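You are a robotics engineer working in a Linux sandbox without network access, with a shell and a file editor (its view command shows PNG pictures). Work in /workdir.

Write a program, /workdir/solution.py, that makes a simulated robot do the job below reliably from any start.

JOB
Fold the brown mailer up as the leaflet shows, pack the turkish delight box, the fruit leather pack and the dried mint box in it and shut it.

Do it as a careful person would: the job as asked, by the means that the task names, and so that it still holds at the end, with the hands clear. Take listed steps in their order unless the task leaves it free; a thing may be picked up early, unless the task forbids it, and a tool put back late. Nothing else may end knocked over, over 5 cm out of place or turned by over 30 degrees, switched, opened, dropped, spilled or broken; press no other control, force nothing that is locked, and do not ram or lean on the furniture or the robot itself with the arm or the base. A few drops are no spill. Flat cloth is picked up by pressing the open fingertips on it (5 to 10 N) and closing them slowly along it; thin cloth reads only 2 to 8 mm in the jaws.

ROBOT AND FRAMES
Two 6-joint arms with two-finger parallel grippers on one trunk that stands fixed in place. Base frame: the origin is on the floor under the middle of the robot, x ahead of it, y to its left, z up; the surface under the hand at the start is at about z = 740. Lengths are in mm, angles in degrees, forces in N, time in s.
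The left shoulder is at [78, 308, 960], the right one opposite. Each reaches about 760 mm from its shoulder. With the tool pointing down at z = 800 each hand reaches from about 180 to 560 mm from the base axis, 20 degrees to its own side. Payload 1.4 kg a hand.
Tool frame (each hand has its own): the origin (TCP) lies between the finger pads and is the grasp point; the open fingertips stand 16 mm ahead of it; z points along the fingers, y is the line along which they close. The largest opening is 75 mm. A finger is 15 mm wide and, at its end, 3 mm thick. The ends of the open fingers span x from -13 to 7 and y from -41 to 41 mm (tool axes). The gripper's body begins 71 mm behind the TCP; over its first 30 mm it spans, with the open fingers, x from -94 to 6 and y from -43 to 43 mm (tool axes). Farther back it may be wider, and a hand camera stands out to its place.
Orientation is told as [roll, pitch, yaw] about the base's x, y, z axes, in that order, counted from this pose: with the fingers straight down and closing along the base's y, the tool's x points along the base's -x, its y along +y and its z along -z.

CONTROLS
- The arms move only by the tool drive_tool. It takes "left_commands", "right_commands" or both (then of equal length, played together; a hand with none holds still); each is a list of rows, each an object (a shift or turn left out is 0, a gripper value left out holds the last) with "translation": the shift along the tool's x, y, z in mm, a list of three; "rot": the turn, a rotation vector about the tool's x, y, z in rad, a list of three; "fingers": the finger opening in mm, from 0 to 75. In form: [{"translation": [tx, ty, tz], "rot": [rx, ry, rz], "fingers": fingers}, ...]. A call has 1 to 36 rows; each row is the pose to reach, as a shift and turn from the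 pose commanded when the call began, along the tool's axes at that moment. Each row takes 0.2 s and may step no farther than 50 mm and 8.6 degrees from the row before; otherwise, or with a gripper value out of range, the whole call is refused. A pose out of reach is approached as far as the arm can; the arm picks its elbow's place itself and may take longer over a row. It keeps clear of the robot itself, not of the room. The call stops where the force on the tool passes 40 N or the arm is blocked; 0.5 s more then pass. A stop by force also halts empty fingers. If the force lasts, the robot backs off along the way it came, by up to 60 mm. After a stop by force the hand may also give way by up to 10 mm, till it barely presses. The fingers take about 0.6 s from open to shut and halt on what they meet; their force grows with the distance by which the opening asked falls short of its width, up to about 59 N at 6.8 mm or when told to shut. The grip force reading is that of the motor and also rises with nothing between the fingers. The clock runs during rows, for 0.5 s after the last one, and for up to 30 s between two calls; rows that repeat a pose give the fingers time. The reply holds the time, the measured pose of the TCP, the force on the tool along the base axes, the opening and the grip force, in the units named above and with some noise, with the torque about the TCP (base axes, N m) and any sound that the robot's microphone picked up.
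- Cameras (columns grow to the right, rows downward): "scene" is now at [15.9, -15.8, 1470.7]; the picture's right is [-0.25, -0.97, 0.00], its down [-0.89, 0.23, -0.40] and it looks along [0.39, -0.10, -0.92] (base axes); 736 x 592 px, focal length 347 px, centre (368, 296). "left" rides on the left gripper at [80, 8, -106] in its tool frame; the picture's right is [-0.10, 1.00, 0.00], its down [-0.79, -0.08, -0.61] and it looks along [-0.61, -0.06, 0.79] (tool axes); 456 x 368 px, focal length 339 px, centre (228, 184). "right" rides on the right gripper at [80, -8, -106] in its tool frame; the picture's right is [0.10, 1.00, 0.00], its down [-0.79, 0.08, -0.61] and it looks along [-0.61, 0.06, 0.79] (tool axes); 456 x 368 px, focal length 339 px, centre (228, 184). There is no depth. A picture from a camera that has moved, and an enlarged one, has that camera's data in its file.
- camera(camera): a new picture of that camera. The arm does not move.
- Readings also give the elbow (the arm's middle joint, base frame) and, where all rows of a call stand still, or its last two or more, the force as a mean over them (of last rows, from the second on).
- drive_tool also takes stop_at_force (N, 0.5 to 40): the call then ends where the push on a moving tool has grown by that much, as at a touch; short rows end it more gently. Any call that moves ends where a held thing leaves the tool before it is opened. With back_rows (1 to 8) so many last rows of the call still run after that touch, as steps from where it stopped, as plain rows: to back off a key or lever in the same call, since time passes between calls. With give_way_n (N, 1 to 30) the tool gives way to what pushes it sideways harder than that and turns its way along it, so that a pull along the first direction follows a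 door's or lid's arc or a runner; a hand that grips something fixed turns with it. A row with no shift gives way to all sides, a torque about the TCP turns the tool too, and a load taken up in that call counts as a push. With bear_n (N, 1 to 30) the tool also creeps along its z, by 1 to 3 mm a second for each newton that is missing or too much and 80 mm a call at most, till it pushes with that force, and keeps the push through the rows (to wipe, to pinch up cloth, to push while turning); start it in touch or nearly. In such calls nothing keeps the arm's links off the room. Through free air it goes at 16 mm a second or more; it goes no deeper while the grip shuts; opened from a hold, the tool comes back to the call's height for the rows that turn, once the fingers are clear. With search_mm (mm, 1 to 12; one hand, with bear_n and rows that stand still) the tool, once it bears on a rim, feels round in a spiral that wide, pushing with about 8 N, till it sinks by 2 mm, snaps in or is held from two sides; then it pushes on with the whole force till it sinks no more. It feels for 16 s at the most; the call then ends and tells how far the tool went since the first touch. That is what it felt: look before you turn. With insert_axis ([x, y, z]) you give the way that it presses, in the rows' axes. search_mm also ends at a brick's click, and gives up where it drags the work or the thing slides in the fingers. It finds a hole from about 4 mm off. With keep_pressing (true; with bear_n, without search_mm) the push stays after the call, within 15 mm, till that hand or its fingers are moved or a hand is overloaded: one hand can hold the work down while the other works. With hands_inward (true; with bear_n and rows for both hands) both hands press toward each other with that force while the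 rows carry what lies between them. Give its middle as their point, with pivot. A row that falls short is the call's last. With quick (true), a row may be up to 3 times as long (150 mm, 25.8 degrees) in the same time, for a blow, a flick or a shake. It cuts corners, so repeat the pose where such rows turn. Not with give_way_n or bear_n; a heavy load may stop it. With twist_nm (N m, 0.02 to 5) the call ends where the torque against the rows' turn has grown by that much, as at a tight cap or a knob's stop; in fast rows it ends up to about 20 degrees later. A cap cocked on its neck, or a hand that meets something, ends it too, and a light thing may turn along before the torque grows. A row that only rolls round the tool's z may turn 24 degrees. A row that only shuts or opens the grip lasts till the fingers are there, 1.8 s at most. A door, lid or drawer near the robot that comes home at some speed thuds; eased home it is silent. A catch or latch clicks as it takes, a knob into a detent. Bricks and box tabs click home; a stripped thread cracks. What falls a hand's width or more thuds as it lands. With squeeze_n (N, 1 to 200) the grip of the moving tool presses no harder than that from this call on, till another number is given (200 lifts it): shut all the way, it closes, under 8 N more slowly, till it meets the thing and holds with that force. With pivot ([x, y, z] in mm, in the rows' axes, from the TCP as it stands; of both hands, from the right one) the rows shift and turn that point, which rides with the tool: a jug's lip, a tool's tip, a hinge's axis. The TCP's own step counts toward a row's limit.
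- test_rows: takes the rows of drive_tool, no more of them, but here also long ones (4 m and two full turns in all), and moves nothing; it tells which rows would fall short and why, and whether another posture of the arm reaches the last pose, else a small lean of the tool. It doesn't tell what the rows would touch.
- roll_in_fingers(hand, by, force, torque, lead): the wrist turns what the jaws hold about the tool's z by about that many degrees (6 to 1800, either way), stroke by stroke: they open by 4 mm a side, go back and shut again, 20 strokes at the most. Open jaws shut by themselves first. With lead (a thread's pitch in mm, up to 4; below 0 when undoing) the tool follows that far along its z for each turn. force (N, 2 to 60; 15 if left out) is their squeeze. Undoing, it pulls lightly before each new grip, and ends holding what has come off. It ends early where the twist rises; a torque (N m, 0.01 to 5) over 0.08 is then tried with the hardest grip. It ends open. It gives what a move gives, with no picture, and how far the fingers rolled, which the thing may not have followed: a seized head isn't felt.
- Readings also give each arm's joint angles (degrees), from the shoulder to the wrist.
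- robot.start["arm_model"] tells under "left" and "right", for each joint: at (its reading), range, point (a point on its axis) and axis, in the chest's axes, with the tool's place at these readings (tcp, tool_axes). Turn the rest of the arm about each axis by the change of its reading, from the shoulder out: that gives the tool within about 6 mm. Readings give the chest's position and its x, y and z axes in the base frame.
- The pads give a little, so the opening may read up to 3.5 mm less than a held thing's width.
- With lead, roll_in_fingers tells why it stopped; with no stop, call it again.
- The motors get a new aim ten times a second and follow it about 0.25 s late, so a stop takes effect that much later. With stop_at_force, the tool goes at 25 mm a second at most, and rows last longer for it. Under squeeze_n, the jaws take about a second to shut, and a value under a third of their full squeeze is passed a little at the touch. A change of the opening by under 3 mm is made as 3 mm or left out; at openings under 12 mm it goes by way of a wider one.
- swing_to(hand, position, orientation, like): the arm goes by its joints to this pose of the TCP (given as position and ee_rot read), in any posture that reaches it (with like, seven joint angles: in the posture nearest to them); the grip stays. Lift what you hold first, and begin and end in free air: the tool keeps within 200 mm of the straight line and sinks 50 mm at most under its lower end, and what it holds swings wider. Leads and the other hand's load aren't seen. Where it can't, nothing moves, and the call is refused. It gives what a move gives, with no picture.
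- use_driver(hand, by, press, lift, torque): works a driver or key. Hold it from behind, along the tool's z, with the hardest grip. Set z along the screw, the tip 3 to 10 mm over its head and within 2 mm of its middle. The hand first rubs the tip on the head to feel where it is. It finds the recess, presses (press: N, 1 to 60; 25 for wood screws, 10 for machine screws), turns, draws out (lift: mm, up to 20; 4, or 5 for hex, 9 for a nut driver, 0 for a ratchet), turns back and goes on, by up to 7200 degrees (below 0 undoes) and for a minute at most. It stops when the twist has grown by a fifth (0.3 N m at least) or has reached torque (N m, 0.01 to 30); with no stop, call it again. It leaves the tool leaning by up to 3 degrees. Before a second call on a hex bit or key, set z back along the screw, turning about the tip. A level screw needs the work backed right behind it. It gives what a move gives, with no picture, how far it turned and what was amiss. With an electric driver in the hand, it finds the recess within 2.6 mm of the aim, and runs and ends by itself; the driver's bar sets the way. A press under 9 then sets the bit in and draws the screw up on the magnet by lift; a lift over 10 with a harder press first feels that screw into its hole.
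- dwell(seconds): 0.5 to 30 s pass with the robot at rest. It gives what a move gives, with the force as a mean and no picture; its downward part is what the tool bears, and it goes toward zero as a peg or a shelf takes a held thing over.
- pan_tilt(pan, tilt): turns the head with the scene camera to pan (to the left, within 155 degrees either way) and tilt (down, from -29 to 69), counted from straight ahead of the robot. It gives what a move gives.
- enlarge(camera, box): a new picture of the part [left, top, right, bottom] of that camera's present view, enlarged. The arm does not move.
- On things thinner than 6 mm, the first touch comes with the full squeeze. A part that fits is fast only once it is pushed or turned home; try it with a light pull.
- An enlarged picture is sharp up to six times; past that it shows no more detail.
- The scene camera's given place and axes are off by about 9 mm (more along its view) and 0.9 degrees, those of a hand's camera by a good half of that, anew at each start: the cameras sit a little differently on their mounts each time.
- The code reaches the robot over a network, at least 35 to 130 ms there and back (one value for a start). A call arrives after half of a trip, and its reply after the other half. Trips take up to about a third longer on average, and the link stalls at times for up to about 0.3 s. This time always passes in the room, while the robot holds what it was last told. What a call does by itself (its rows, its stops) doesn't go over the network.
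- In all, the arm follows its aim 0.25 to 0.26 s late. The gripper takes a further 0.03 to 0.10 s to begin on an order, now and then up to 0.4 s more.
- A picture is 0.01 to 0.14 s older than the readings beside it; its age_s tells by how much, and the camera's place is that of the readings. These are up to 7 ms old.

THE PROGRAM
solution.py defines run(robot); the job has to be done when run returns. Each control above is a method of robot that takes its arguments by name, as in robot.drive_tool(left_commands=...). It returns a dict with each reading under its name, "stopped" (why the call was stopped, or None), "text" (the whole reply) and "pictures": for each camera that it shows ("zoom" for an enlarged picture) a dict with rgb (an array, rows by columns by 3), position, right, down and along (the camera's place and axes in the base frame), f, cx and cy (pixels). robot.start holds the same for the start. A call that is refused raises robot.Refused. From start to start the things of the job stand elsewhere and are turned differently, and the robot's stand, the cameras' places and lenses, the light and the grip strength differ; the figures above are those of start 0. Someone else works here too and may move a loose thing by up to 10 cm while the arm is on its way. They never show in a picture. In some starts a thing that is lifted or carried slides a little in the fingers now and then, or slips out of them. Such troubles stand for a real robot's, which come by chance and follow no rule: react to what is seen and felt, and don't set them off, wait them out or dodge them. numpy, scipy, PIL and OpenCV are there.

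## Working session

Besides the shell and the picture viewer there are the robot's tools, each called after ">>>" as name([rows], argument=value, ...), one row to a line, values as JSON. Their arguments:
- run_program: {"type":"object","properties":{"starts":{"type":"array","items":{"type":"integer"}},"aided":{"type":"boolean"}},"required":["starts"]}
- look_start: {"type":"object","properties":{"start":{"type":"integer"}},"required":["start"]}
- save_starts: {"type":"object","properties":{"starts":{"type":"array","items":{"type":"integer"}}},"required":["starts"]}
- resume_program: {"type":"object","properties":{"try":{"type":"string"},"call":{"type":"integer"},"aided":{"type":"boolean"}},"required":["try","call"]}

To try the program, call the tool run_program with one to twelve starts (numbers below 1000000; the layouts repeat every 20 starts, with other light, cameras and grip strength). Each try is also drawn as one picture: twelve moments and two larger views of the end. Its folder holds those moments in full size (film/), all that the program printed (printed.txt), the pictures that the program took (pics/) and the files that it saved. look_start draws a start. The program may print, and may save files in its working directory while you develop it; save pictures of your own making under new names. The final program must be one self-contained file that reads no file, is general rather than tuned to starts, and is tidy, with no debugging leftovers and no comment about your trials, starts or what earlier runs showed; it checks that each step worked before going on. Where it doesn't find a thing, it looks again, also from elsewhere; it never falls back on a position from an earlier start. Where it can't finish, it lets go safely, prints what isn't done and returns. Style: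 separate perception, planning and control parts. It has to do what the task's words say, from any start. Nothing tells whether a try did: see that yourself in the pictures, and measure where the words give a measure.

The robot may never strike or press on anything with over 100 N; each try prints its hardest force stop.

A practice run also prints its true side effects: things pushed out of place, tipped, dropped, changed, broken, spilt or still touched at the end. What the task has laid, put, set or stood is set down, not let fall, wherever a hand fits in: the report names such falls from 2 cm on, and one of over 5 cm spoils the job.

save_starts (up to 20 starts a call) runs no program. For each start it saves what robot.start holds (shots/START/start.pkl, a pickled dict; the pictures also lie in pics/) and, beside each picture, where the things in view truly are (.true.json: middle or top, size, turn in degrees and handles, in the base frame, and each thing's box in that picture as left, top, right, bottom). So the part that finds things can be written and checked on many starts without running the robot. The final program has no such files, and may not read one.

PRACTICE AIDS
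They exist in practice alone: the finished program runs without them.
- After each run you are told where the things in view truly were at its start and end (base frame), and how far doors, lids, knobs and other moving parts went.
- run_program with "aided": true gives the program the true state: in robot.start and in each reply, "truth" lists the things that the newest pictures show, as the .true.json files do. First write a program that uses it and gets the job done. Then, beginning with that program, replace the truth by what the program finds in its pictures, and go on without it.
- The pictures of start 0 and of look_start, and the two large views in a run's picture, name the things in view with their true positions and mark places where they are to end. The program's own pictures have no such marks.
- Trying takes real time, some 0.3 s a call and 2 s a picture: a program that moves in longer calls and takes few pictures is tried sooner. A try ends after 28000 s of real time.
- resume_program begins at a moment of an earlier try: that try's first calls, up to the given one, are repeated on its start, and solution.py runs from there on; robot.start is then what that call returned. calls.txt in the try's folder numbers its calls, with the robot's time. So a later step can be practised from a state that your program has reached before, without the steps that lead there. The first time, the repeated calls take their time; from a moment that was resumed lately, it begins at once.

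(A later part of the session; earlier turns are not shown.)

```bash
cd /workdir; cat src/f_job.py
```

```text
# =================================================================== the job

class Job:
    """The steps of the job. Each can start from whatever a failed try of it has left."""

    def __init__(self, robot):
        self.arms = Arms(robot)
        self.eyes = Eyes(robot, self.arms)
        self.box = self.table = self.places = self.anchor = None
        self.items, self.packed = {}, []

    def steps(self):
        return [('find the things', self.survey),
                ('put the things aside', self.clear_table),
                ('slide the blank within reach', self.slide_blank),
                ('match the hands to the camera', self.calibrate),
                ('fold the front wall', self.fold_front_wall),
                ('fold the left front ear', self.fold_front_ear, 'left'),
                ('fold the left back ear', self.fold_back_ear, 'left'),
                ('fold the right front ear', self.fold_front_ear, 'right'),
                ('fold the right back ear', self.fold_back_ear, 'right'),
                ('crease the right side', self.crease_side, 'right'),
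                ('raise the back wall and lock the right side', self.lock_side, 'right'),
                ('crease the left side', self.crease_side, 'left'),
                ('lock the left side', self.lock_side, 'left'),
                *[('pack the ' + item.name, self.pack, item) for item in ITEMS],
                ('fold the left wing', self.fold_wing, 'left'),
                ('fold the right wing', self.fold_wing, 'right'),
                ('fold the tuck flap', self.fold_flap, 'right'),
                ('shut the lid', self.shut_lid, 'right')]

    def attempt(self, name, step, *arguments):
        """Try a step up to four times; tell whether it got done."""
        for again in range(4):
            try:
                if again:
                    self.take_stock()
                step(*arguments)
                return True
            except Failure as failure:
                print('Could not %s: %s.' % (name, failure))
                self.clear_hands()
        return False

    # ------------------------------------------------------------ basic moves

    def look(self, *panels, span=24):
        self.box = self.eyes.mailer(self.box, {name: span for name in panels})
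        return self.box

    def take_stock(self):
        """After a failure: see anew how all that is bent stands."""
        if self.box is not None and any(self.box.angles.values()):
            self.look(*[name for name in self.box.angles if 'top' not in name], span=48)

    def expect(self, name, low, high=180):
        if not low <= self.box.angle(name) <= high:
            raise Failure('the %s stands at %.0f degrees' % (name, self.box.angle(name)))

    def travel(self, hand, *ways, **options):
        """Through free air."""
        self.arms.move({hand: self.arms.swing(hand, *ways)}, rest=1, **options)
        self.arms.settle(hand)

    def approach(self, hand, ways):
        """Go through ways(mailer) to just short of the mailer, and follow it if it has been moved meanwhile."""
        for _ in range(3):
            before = self.box
            self.travel(hand, *ways(before), squeeze_n=200)
            if self.anchor or self.look().distance(before) < 8:
                return
            self.withdraw(hand)
        raise Failure('the mailer does not keep its place')

    def withdraw(self, *hands):
        """Up and out to the side of the mailer, in front of its lid."""
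        paths = {}
        for hand in hands:
            goal = self.arms.goal[hand]
            u, v, z = self.box.local(goal.tip)
            above = self.box.way((u, v, max(z, 125)), goal.rot)
            aside = self.box.way((SIDE[hand] * max(SIDE[hand] * u, 150), min(v, -20), max(z, 135)), goal.rot)
            paths[hand] = [above, aside] + self.arms.swing(hand, stand_by(self.box, hand), start=aside)
        self.arms.move(paths)

    def park(self, *hands):
        self.arms.move({hand: self.arms.swing(hand, parked(self.arms.linkage[hand])) for hand in hands})

    def release(self, hand, gap=26, off=None):
        tip, rot = self.arms.pose(hand)
        away = tip + (-55 * rot[:, 2] if off is None else off)
        self.arms.move({hand: [Way(tip, rot, 0), Way(tip, rot, gap), Way(tip, rot, gap), Way(away, rot, gap)]}, step=15, squeeze_n=200)

    def clear_hands(self):
        """Let go of whatever is held, where it is, and take both hands up and away."""
        self.anchor = None
        for hand in HANDS:
            for _ in range(3):
                try:
                    tip, rot = self.arms.pose(hand)
                    gap = min(75, self.arms.width(hand) + 22)
                    if tip[2] < TABLE + 260:
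                        self.arms.move({hand: [Way(tip, rot, gap)]}, rest=2)
                        self.arms.move({hand: [Way(tip - 30 * rot[:, 2] + 30 * UP, rot, gap)]}, step=15)
                        self.withdraw(hand)
                    self.park(hand)
                    break
                except Failure as failure:
                    print('The %s hand is held up: %s.' % (hand, failure))

    def check_pinch(self, hand):
        if not .8 < self.arms.width(hand) < 5:
            raise Failure('the %s hand has missed the card' % hand)

    def pinch(self, grasp, bend=None, down=3, gap=34, from_edge=False):
        """Take a standing panel between the fingers, along the tool or square to the panel's edge."""
        def astride(box, distance):
            way = grasp.way(box.bent(bend or {}), gap)
            return way._replace(tip=grasp.way(box).tip + distance * (grasp.outward(box) if from_edge else -way.rot[:, 2]))
        self.approach(grasp.hand, lambda box: [astride(box, 75), astride(box, 45)])
        enter, self.box = astride(self.box, 0), self.box.bent(bend or {})
        self.arms.move({grasp.hand: [enter, grasp.way(self.box), grasp.way(self.box, down=down)]}, step=15, rest=1)
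        self.check_pinch(grasp.hand)

    def carry(self, grasp, bend, down, count=6):
        """Bend a held panel about its crease, pressing that on the table."""
        goal = self.box.bent(bend)
        self.arms.move({grasp.hand: [grasp.way(state, down=down) for state in self.box.towards(goal, count)]}, step=20)
        self.box = goal

    def steady(self, down=8, against=np.zeros(3)):
        """The way of the hand that holds the mailer, while it bears a push."""
        return self.arms.goal[self.anchor]._replace(force=-down * UP - against)

    def hold(self, hand, place):
        """Hold the mailer down by its front wall, at about this place."""
        grasp = grasp_for(hand, 'anchor')
        if self.anchor != hand:
            self.unhold()
            self.pinch(grasp, down=8, from_edge=True)
            self.anchor = hand
            self.look()
        for _ in range(3):
            if self.box.distance(place) > 20:
                self.drag(grasp, place)
                self.look()

    def drag(self, grasp, place):
        """Bring the mailer to a place by its front wall, which is raised a little meanwhile."""
        route = drag_route(self.table, self.box, self.box.put(place.pose))
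        self.arms.move({grasp.hand: [grasp.way(state.put(state.pose, 8), down=-1) for state in route]
                        + [grasp.way(route[-1], down=8)]}, step=15, rest=1)
        self.check_pinch(grasp.hand)
        self.box = route[-1]

    def unhold(self):
        hand, self.anchor = self.anchor, None
        if hand:
            self.release(hand, off=60 * UP)
            self.withdraw(hand)
            self.look('front wall', span=9)

    def pin(self, hand, place, lean, down):
        """Hold the mailer down with the shut fingers on its base."""
        self.approach(hand, lambda box: [pin_way(box, hand, place, lean, height) for height in (130, 20)])
        self.arms.move({hand: [pin_way(self.box, hand, place, lean, 0, force) for force in (0, down)]}, step=10)
        self.anchor = hand

    def unpin(self):
        hand, self.anchor = self.anchor, None
        way = self.arms.goal[hand]._replace(force=0 * UP)
        self.arms.move({hand: [way, way._replace(tip=way.tip - 130 * way.rot[:, 2])]}, step=25)
        self.withdraw(hand)

    def scoop_in_air(self, grasp, bend, height):
        """With the mailer lifted by its front wall, pinch a panel that lay flat; then set the mailer down again."""
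        hand, rest, lifted = grasp.hand, self.steady(), self.box.put(self.box.pose, height)
        near, enter, close, grasp = scoop_ways(grasp, lifted, lifted.bent(bend), 22, 64, 14)
        self.arms.move({self.anchor: [rest._replace(tip=rest.tip + 58 * UP, force=UP)]}, step=20)
        try:
            self.travel(hand, *near, squeeze_n=200)
            self.arms.move({hand: enter}, step=7)
            self.arms.move({hand: close}, step=8, rest=2)
            self.check_pinch(hand)
            self.box = self.box.bent(bend)
            self.arms.move({self.anchor: [rest], hand: [grasp.way(self.box, down=3)]}, step=20)
        except Failure:
            self.release(hand)
            self.arms.move({self.anchor: [rest]}, step=15)
            raise
        return grasp

    # ------------------------------------------------------------ the things

    def others(self, item):
        return [block(other, self.items[other.name]) for other in ITEMS if other.name in self.items and other is not item]

    def take(self, item):
        """Grip an item that lies on the table. Gives the hand, the item's pose and the tool's lean."""
        for again in range(6):
            if again:
                self.park(*HANDS)
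                self.items[item.name] = self.eyes.item(item)
            hand = 'left' if self.items[item.name][1] > -100 else 'right'
            for _ in range(4):
                plan = item_grasp(self.arms.linkage[hand], self.table, self.items[item.name])
                if plan is None:
                    self.pull_nearer(hand, item)
                    break
                pose, lean = plan
                self.travel(hand, item_way(pose, lean, 60))
                seen = find_item(self.eyes.from_hand(hand), item)
                if seen is None:
                    break
                seen[2] = pose[2] + wrapped(seen[2] - pose[2], 180)
                self.items[item.name] = seen
                if np.abs(seen - pose).max() < 12:
                    if self.grip(hand, item, seen, lean):
                        return hand, seen, lean
                    break
        raise Failure('the %s cannot be taken' % item.name)

    def grip(self, hand, item, pose, lean):
        width = item.size[1]
        gap = np.clip(width + 2 * (finger_room(item, pose, self.others(item)) - 9), width + 12, 75)
        self.arms.move({hand: [item_way(pose, lean, 40, gap), item_way(pose, lean, 1, gap), item_way(pose, lean, 1, gap, 4)]}, step=12, rest=1)
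        height = self.arms.pose(hand)[0][2] - TABLE + 4
        self.arms.move({hand: [item_way(pose, lean, height, gap), item_way(pose, lean, height, 0)]}, rest=5, squeeze_n=12)
        if -6 < self.arms.width(hand) - width < 4:
            return True
        self.arms.move({hand: [item_way(pose, lean, height, 75), item_way(pose, lean, 80, 75)]}, step=20)
        return False

    def pull_nearer(self, hand, item):
        """Draw an item that is out of the jaws' reach toward the shoulder, with a fingertip on it."""
        linkage, top = self.arms.linkage[hand], vec(*self.items[item.name][:2], TABLE + item.size[2])
        pull = unit((vec(380, -150 * SIDE[hand], 0) - top) * (1, 1, 0))
        self.travel(hand, pressing(linkage, top + 50 * UP))
        self.arms.move({hand: [pressing(linkage, top), pressing(linkage, top, 4)]}, step=10, rest=1)
        self.arms.move({hand: [pressing(linkage, top + d * pull, 4, 1.5 * pull) for d in (40, 80, 120)]
                        + [pressing(linkage, top + 120 * pull + 70 * UP)]}, step=15)

    def set_down(self, hand, item, way):
        """Lower a held item until it bears on what is below it, and let go."""
        self.arms.move({hand: [way._replace(tip=way.tip + 15 * UP)]}, step=15)
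        if self.arms.width(hand) < item.size[1] - 10:
            raise Failure('the %s has slipped out of the fingers' % item.name)
        self.arms.move({hand: [way, way._replace(force=-3 * UP)]}, step=6, rest=1)
        gap = self.arms.width(hand) + 9
        way = way._replace(tip=vec(*way.tip[:2], self.arms.pose(hand)[0][2]), grip=gap)
        self.arms.move({hand: [way]}, rest=2)
        self.arms.move({hand: [way._replace(tip=way.tip - 40 * way.rot[:, 2])]}, step=15)

    def survey(self):
        self.park(*HANDS)
        self.box = self.eyes.level_head(self.eyes.blank())
        self.items = {item.name: self.eyes.item(item) for item in ITEMS}
        view = self.eyes.head
        self.table = Table(view, footprint(self.box) + [view.at_height(view.project(corners), TABLE) for corners in self.others(None)])
        self.places = work_places(self.table)

    def clear_table(self):
        """Move the items that lie where the blank will be folded."""
        busy, moved = busy_area(self.table, self.box, self.places), []
        for _ in range(2 * len(ITEMS) + 1):
            self.items = {item.name: self.eyes.item(item) for item in ITEMS}
            in_the_way = [item for item in ITEMS if sample(busy, cells(block(item, self.items[item.name]))).min() < (0 if item.name in moved else 15) + 1]
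            if not in_the_way:
                return
            item = min(in_the_way, key=lambda i: self.items[i.name][0] - 10 * min(25, finger_room(i, self.items[i.name], self.others(i))))
            hand, pose, lean = self.take(item)
            place = resting_place(self.arms.linkage[hand], self.table, busy, self.others(item), item, lean)
            self.arms.move({hand: [item_way(pose, lean, 55, 0)]}, step=20)
            self.travel(hand, item_way(place, lean, 55, 0))
            self.set_down(hand, item, item_way(place, lean, 4, 0))
            self.arms.move({hand: [item_way(place, lean, 90, None)]})
            self.park(hand)
            moved.append(item.name)
        raise Failure('some things are still in the way')

    def pack(self, item):
        if self.box.distance(self.places.lid) > 45:
            self.hold('right', self.places.lid)
        self.unhold()
        hand, pose, lean = self.take(item)
        self.arms.move({hand: [item_way(pose, lean, 55, 0)]}, step=20)
        floor = CARD + sum(other.size[2] for other in self.packed)

        def way(box, u, v, z, grip=0):
            rot = item_way((0, 0, box.yaw + 90 - 90 * SIDE[hand]), lean).rot
            return box.way((u * SIDE[hand], v, z), turn(box.axes[:, 0], 12) @ rot, grip)
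        self.travel(hand, way(self.box, 240, -20, 100))
        box = self.look()
        self.travel(hand, way(box, 130, -20, 100), way(box, 0, -12, 100))
        self.set_down(hand, item, way(box, 0, 6, floor + 9))
        self.packed.append(item)
        del self.items[item.name]
< truncated lines 300-330 >
...self.box)
        for hand in HANDS:
            self.eyes.sightings[hand].clear()
            for way in sighting_ways(self.arms.linkage[hand], self.table, self.box):
                self.travel(hand, way)
                self.arms.recalibrate(hand, self.eyes.sight_blank(hand, self.box))
            self.park(hand)
            if len(self.eyes.sightings[hand]) < 5:
                raise Failure('the %s camera does not see the blank well' % hand)
        if self.box.distance(self.look()) > 3:
            raise Failure('the blank was moved meanwhile')

    def lever_front_wall(self, hand):
        """Bend the front wall's edge off the table: one finger pins the base, the other presses on the edge, and the hand rocks.

        Tells whether the edge stayed on the finger to the end."""
        u, away = SIDE[hand] * 25, vec(0, 1, 0)
        self.approach(hand, lambda box: [lever_way(box, hand, (u, -128, z), 1, rock, 75) for z, rock in ((70, 0), (30, -6))])
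        box = self.box

        def outer_finger():
            tip, rot = self.arms.pose(hand)
            return min((box.local(tip + d * self.arms.width(hand) / 2 * rot[:, 1]) for d in (-1, 1)), key=lambda p: p[1])

        def pressed(rock, grip, both=False):
            return lever_way(box, hand, pivot, -1, rock, grip, 2.5 * away - 21 * UP, both)
        self.arms.move({hand: [lever_way(box, hand, (u, -128, 2), 1, -6, 75, force) for force in (0 * UP, -2 * UP)]}, step=6)
        self.arms.move({hand: [lever_way(box, hand, (u, -119, outer_finger()[2]), 1, -6, 75, 1.5 * away - 2 * UP)]}, step=6)
        edge = outer_finger()
        pivot = edge + 75 * away + CARD * UP
        self.arms.move({hand: [lever_way(box, hand, edge, 1, -2, 75, -4 * UP), pressed(-2, 75, True)]}, step=12)
        self.arms.move({hand: [pressed(-2, 50, True)]}, rest=1, squeeze_n=7)
        self.arms.move({hand: [pressed(0, 50), pressed(24, 50)]}, step=15, rest=4)
        held = self.arms.width(hand) > 56
        self.arms.move({hand: [lever_way(box, hand, pivot + z * UP, -1, rock, 75) for z, rock in ((0, 24), (30, 24), (70, 0))]}, step=20, squeeze_n=200)
        self.box = box.bent({'front wall': .635 * box.angle('front wall') + 9})
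        return held

    def lift_front_wall(self, grasp):
        """Raise the front wall with a finger behind its edge, and pinch it. The other hand pins the base."""
        hand = grasp.hand

        def pinned(ways, **options):
            self.arms.move({hand: ways, self.anchor: [self.steady(21, way.force * (1, 1, 0)) for way in ways]}, **options)
        self.pin(OTHER[hand], (20, -15), (25, 0), 21)
        near, (low, _), _ = lift_ways(grasp, self.look())
        self.travel(hand, *near)
        self.arms.move({hand: [low, low._replace(force=-3 * UP)]}, step=6, rest=1)
        _, enter, rise = lift_ways(grasp, self.box.put(self.box.pose, np.clip(self.arms.pose(hand)[0][2] - low.tip[2] + 2.5, 0, 6)))
        self.arms.move({hand: enter}, step=6, rest=1)
        pinned(rise, step=8)
        self.box = self.box.bent({'front wall': 80})
        shut = grasp.way(self.box)._replace(force=rise[-1].force)
        pinned([shut] * 3 + [shut._replace(grip=13)] * 4 + [shut, grasp.way(self.box, down=5)], step=8, rest=2)
        self.check_pinch(hand)
        self.unpin()

    def overfold(self, grasp):
        """Bend the upright front wall on to about 147 degrees. For the last of that it pivots in a light grip."""
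        hand = grasp.hand

        def height():
            return self.arms.pose(hand)[0][2] - TABLE - CARD / 2
        radius = height()
        self.carry(grasp, {'front wall': 128}, 10)
        way = self.arms.goal[hand]
        self.arms.move({hand: [way]}, rest=3, squeeze_n=12)
        for angle, down in zip(np.linspace(131, 176, 16), np.linspace(10, 25, 16)):
            self.arms.move({hand: [grasp.way(self.box.bent({'front wall': angle}), down=down)._replace(rot=way.rot)]}, step=8)
            if height() < radius * sin(147):
                break
        self.arms.wait(6)
        self.arms.move({hand: [way]}, step=8)
        self.carry(grasp, {'front wall': 92}, 2, count=4)

    def fold_front_wall(self):
        """Stand the front wall up, and fold it far enough past square that it springs back to upright."""
        hand = 'right' if self.places.front.origin[1] < 0 else 'left'
        grasp = grasp_for(hand, 'front wall')
        if self.box.angle('front wall') < 13:
            self.slide_blank(30)
            self.lever_front_wall(hand)
            if not any(self.lever_front_wall(hand) for _ in range(3)):
                raise Failure('the front wall slips off the finger')
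            self.withdraw(hand)
        if self.box.angle('front wall') < 50:
            self.lift_front_wall(grasp)
        else:
            self.pinch(grasp, from_edge=True)
        self.carry(grasp, {'front wall': 90}, 6, count=1)
        self.drag(grasp, self.places.sides.put(self.places.sides.pose - (10, 0, 0)))
        self.overfold(grasp)
        self.release(hand, 30)
        self.withdraw(hand)
        self.box = self.box.bent({'front wall': 86, 'left front ear': -10, 'right front ear': -10})
        self.look('front wall', 'left front ear', 'right front ear')
        self.expect('front wall', 78, 100)

    def fold_front_ear(self, hand):
        grasp = grasp_for(hand, 'front ear')
        self.hold(OTHER[hand], self.places.sides)
        self.pinch(grasp, {grasp.panel: max(24, self.box.angle(grasp.panel))}, gap=54)
        self.carry(grasp, {grasp.panel: 139}, 1, count=10)
        self.arms.wait(6)
        self.carry(grasp, {grasp.panel: 85}, 1, count=4)
        self.release(hand)
        self.withdraw(hand)
        self.look(grasp.panel)
        self.expect(grasp.panel, 68, 102)

    def fold_back_ear(self, hand):
        grasp = grasp_for(hand, 'back ear')
        self.hold(OTHER[hand], self.places.sides)
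        grasp = self.scoop_in_air(grasp, {grasp.panel: max(55, self.box.angle(grasp.panel))}, 34)
        self.carry(grasp, {grasp.panel: 122}, 4)
        self.arms.wait(6)
        self.carry(grasp, {grasp.panel: 72}, 2, count=4)
        self.release(hand)
        self.withdraw(hand)
        self.look(grasp.panel)
        self.expect(grasp.panel, 58, 102)

    def crease_side(self, hand):
        """Bend the outer and the inner wall so that they stay half up."""
        grasp, outer, inner = grasp_for(hand, 'side'), hand + ' outer wall', hand + ' inner wall'
        self.hold(OTHER[hand], self.places.sides)
        if self.box.angle(outer) + self.box.angle(inner) < 30:
            grasp = self.scoop_in_air(grasp, side_bent(self.box, hand, 5, 44).angles, 50)
        else:
            self.pinch(grasp, down=0, from_edge=True)

        def lead(*stages):
            stages = np.concatenate([np.linspace(a, b, 7)[1:] for a, b in zip(stages, stages[1:])])
            self.arms.move({hand: [grasp.way(side_bent(self.box, hand, a, b))._replace(force=push * inward(self.box, hand, a)) for a, b, push in stages],
                            self.anchor: [self.steady(8, push * inward(self.box, hand, a)) for a, _, push in stages]}, step=20)
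        lead((self.box.angle(outer), self.box.angle(inner), .8), (90, 8, 2.4))
        self.arms.wait(5)
        lead((90, 8, 2.4), (45, 72, 0))
        self.arms.wait(3)
        lead((45, 72, 0), (48, 42, 0))
        self.release(hand)
        self.withdraw(hand)
        self.box = side_bent(self.box, hand, 40, 48)
        self.look(outer, inner)
        self.expect(outer, 25)
        self.expect(inner, 32)

    def raise_back_wall(self, hand):
        """Stand the back wall up by its ear, and keep hold of that. The other hand pins the base meanwhile."""
        other, ear = OTHER[hand], hand + ' back ear'
        self.unhold()
        self.pin(other, (25, 0), (12, 12), 6)
        if self.box.angle('back wall') < 22:
            grasp, rest = grasp_for(hand, 'low back wall'), self.box.angle(ear)
            self.pinch(grasp)
            self.carry(grasp, {ear: 90}, 3, count=1)
            self.carry(grasp, {'back wall': 68}, 4)
            self.arms.wait(5)
            self.carry(grasp, {'back wall': 35, ear: rest}, 2, count=4)
            self.release(hand, 30)
        grasp = grasp_for(hand, 'high back wall')
        self.pinch(grasp, {ear: max(80, self.box.angle(ear))})
        self.unpin()
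        self.anchor = hand
        self.carry(grasp, {ear: 90}, 3, count=1)
        self.carry(grasp, {'back wall': 86}, 6)
        self.look('lid', span=12)

    def lock_side(self, hand):
        """Roll a creased side over the ears and press its tabs into the base."""
        other, outer = OTHER[hand], hand + ' outer wall'
        first = self.box.angle(other + ' wall top') < 70
        if first:
            self.raise_back_wall(other)
        else:
            self.hold(other, self.places.sides)
        near, rise, squeeze = roll_ways(self.box, hand)
        self.travel(hand, *near, squeeze_n=200)
        self.arms.move({hand: rise}, step=12)
        self.arms.move({hand: squeeze}, step=8, rest=8)
        self.box = self.box.bent({**side_angles(hand, 90, 90, 90), hand + ' front ear': 90, hand + ' back ear': 90})
        if not 6 < self.arms.width(hand) < 13:
            raise Failure('the %s side has not rolled over' % hand)
        tip, rot = self.arms.pose(hand)
        self.arms.move({hand: [Way(tip, rot, 13), Way(tip - 7 * UP, rot, 13, -8 * UP, PALM)]}, step=5, rest=2)
        clicks = self.arms.sounds.count('click')
        for press, grip in ((14, 13), (14, 0), (23, 0), (28, 0), (32, 0)):
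            self.arms.move({hand: [Way(self.arms.pose(hand)[0], rot, grip, -press * UP, PALM)]}, step=10, rest=5, squeeze_n=3)
            clicks += self.arms.sounds.count('click')
            if clicks >= 2 and press > 14:
                break
        self.release(hand, 24, 55 * UP)
        self.arms.move({hand: [self.box.way((SIDE[hand] * 100, 0, 115), upright(self.box, hand, 15, 25))]})
        self.withdraw(hand)
        if first:
            self.anchor = None
            self.release(other, 24, 70 * UP)
            self.withdraw(other)
        self.box = self.box.bent({'front wall': 89, 'back wall': 88 if first else 90, other + ' back ear': 75 if first else 90})
        self.look(outer, 'lid')
        if clicks < 2:
            raise Failure('the tabs of the %s side have not clicked home' % hand)
        self.expect(outer, 80)
        self.box = self.box.bent({outer: 90})

    # ------------------------------------------------------------ the lid

    def fold_wing(self, hand):
        """Bend a wing by its tip, then squeeze it flat on the lid, so that it stays a little past square."""
        grasp = grasp_for(hand, 'wing')
        wing = grasp.panel
        self.hold(OTHER[hand], self.places.lid)
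        self.arms.move({self.anchor: [self.steady(12)]})
        self.look('lid', wing)
        if self.box.angle(wing) < 55:
            self.pinch(grasp, down=0, gap=50)
            self.carry(grasp, {wing: 15, 'lid': 4}, 2, count=1)
            self.carry(grasp, {wing: 120}, 2, count=7)
            self.arms.wait(4)
            self.carry(grasp, {wing: 70, 'lid': 3}, 0, count=2)
            self.release(hand, 30)
            box = self.look('lid', wing, span=12)
            self.arms.move({hand: [grasp.way(box.bent({wing: 35}), 40, back=65)]})
        box = self.box
        self.travel(hand, wing_way(box, hand, 75, 42, 14, 200), wing_way(box, hand, 40, 42, 14), squeeze_n=200)
        sweep = [wing_way(box, hand, out, front, rear, push=push) for out, front, rear, push in ((12, 40, 8, 0), (-10, 38, 4, 2.5), (-28, 28, 2, 3))]
        for way in sweep:
            self.arms.move({hand: [way], self.anchor: [self.steady(12, way.force)]}, step=12)
        self.arms.move({hand: [wing_way(box, hand, -28, 3, -3)], self.anchor: [self.steady(12)]}, step=8, rest=3)
        self.arms.wait(3)
        self.arms.move({hand: [wing_way(box, hand, *place) for place in ((-26, 20, 4), (-10, 40, 10), (30, 40, 20), (80, 40, 20, 200))]}, step=15)
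        self.withdraw(hand)
        self.box = box.bent({wing: 100})
        self.look('lid', wing)
        self.expect(wing, 88)

    def fold_flap(self, hand):
        grasp = grasp_for(hand, 'flap')
        self.hold(OTHER[hand], self.places.lid)
        self.arms.move({self.anchor: [self.steady(12)]})
        box = self.look('lid', 'tuck flap')
        way = grasp.way(box, 50)
        self.travel(hand, way._replace(tip=way.tip + 55 * grasp.outward(box) - 20 * way.rot[:, 2]), squeeze_n=200)
        self.arms.move({hand: [way, grasp.way(box)]}, step=15, rest=2)
        self.check_pinch(hand)
        self.carry(grasp, {'tuck flap': 60, 'lid': -16}, 2, count=4)
        self.carry(grasp, {'tuck flap': 118, 'lid': -30}, 4, count=4)
        self.arms.wait(5)
        self.carry(grasp, {'tuck flap': 70, 'lid': -5}, 2, count=5)
        self.carry(grasp, {'tuck flap': 64, 'lid': 14}, 2, count=2)
        self.arms.wait(3)
        self.carry(grasp, {'lid': 2}, 1, count=1)
        self.release(hand, 30)
        self.withdraw(hand)
        self.look('lid', 'tuck flap')
        self.expect('tuck flap', 45)

    def shut_lid(self, hand):
        """Bend the flap under between the fingers, lead it down behind the front wall, and press the lid home."""
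        self.unhold()
        self.look('lid', 'tuck flap', span=12)
        lid, flap = self.box.angle('lid'), self.box.angle('tuck flap')
        self.approach(hand, lambda box: [corner_way(box, hand, lid, flap, 16, lift)._replace(force=0 * UP) for lift in (70, 35)])
        box = self.box
        self.arms.move({hand: [corner_way(box, hand, lid, flap, 16)]}, step=12)
        self.arms.move({hand: [corner_way(box, hand, *stage) for stage in ((lid + 3, flap + 17, 14), (lid + 6, 92, 12), (lid + 6, 92, 2))]}, step=8)
        self.arms.move({hand: [corner_way(box, hand, *stage, squeezed=True) for stage in ((lid + 10, 104), (22, 116))]}, step=8)
        for angle in (34, 46, 54, 60, 66):
            self.arms.move({hand: [corner_way(box, hand, angle, 116, squeezed=True)]}, step=8)
        self.arms.move({hand: [lid_way(box, hand, 67, 26, 56, 4), lid_way(box, hand, 70, 5, 66, 4)]}, step=8)
        self.arms.move({hand: [lid_way(box, hand, angle, 0, 66, press) for angle, press in ((80, 6), (90, 8), (90, 14))]}, step=6, rest=2)
        self.arms.wait(4)
        self.arms.move({hand: [lid_way(box, hand, 90, 0, 66, press, lift) for press, lift in ((3, 0), (0, 10), (0, 25), (0, 80))]}, step=6)
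        self.box = box.bent({'lid': 90, 'tuck flap': 90})
        self.withdraw(hand)
        self.arms.wait(5)
        self.look('lid')
        self.expect('lid', 84)


def run(robot):
    job = Job(robot)
    steps = job.steps()
    for number, step in enumerate(steps):
        if not job.attempt(*step):
            print('Not done: %s.' % '; '.join(name for name, *_ in steps[number:]))
            return
    job.park(*HANDS)
    print('The mailer is folded, packed and shut.')
```

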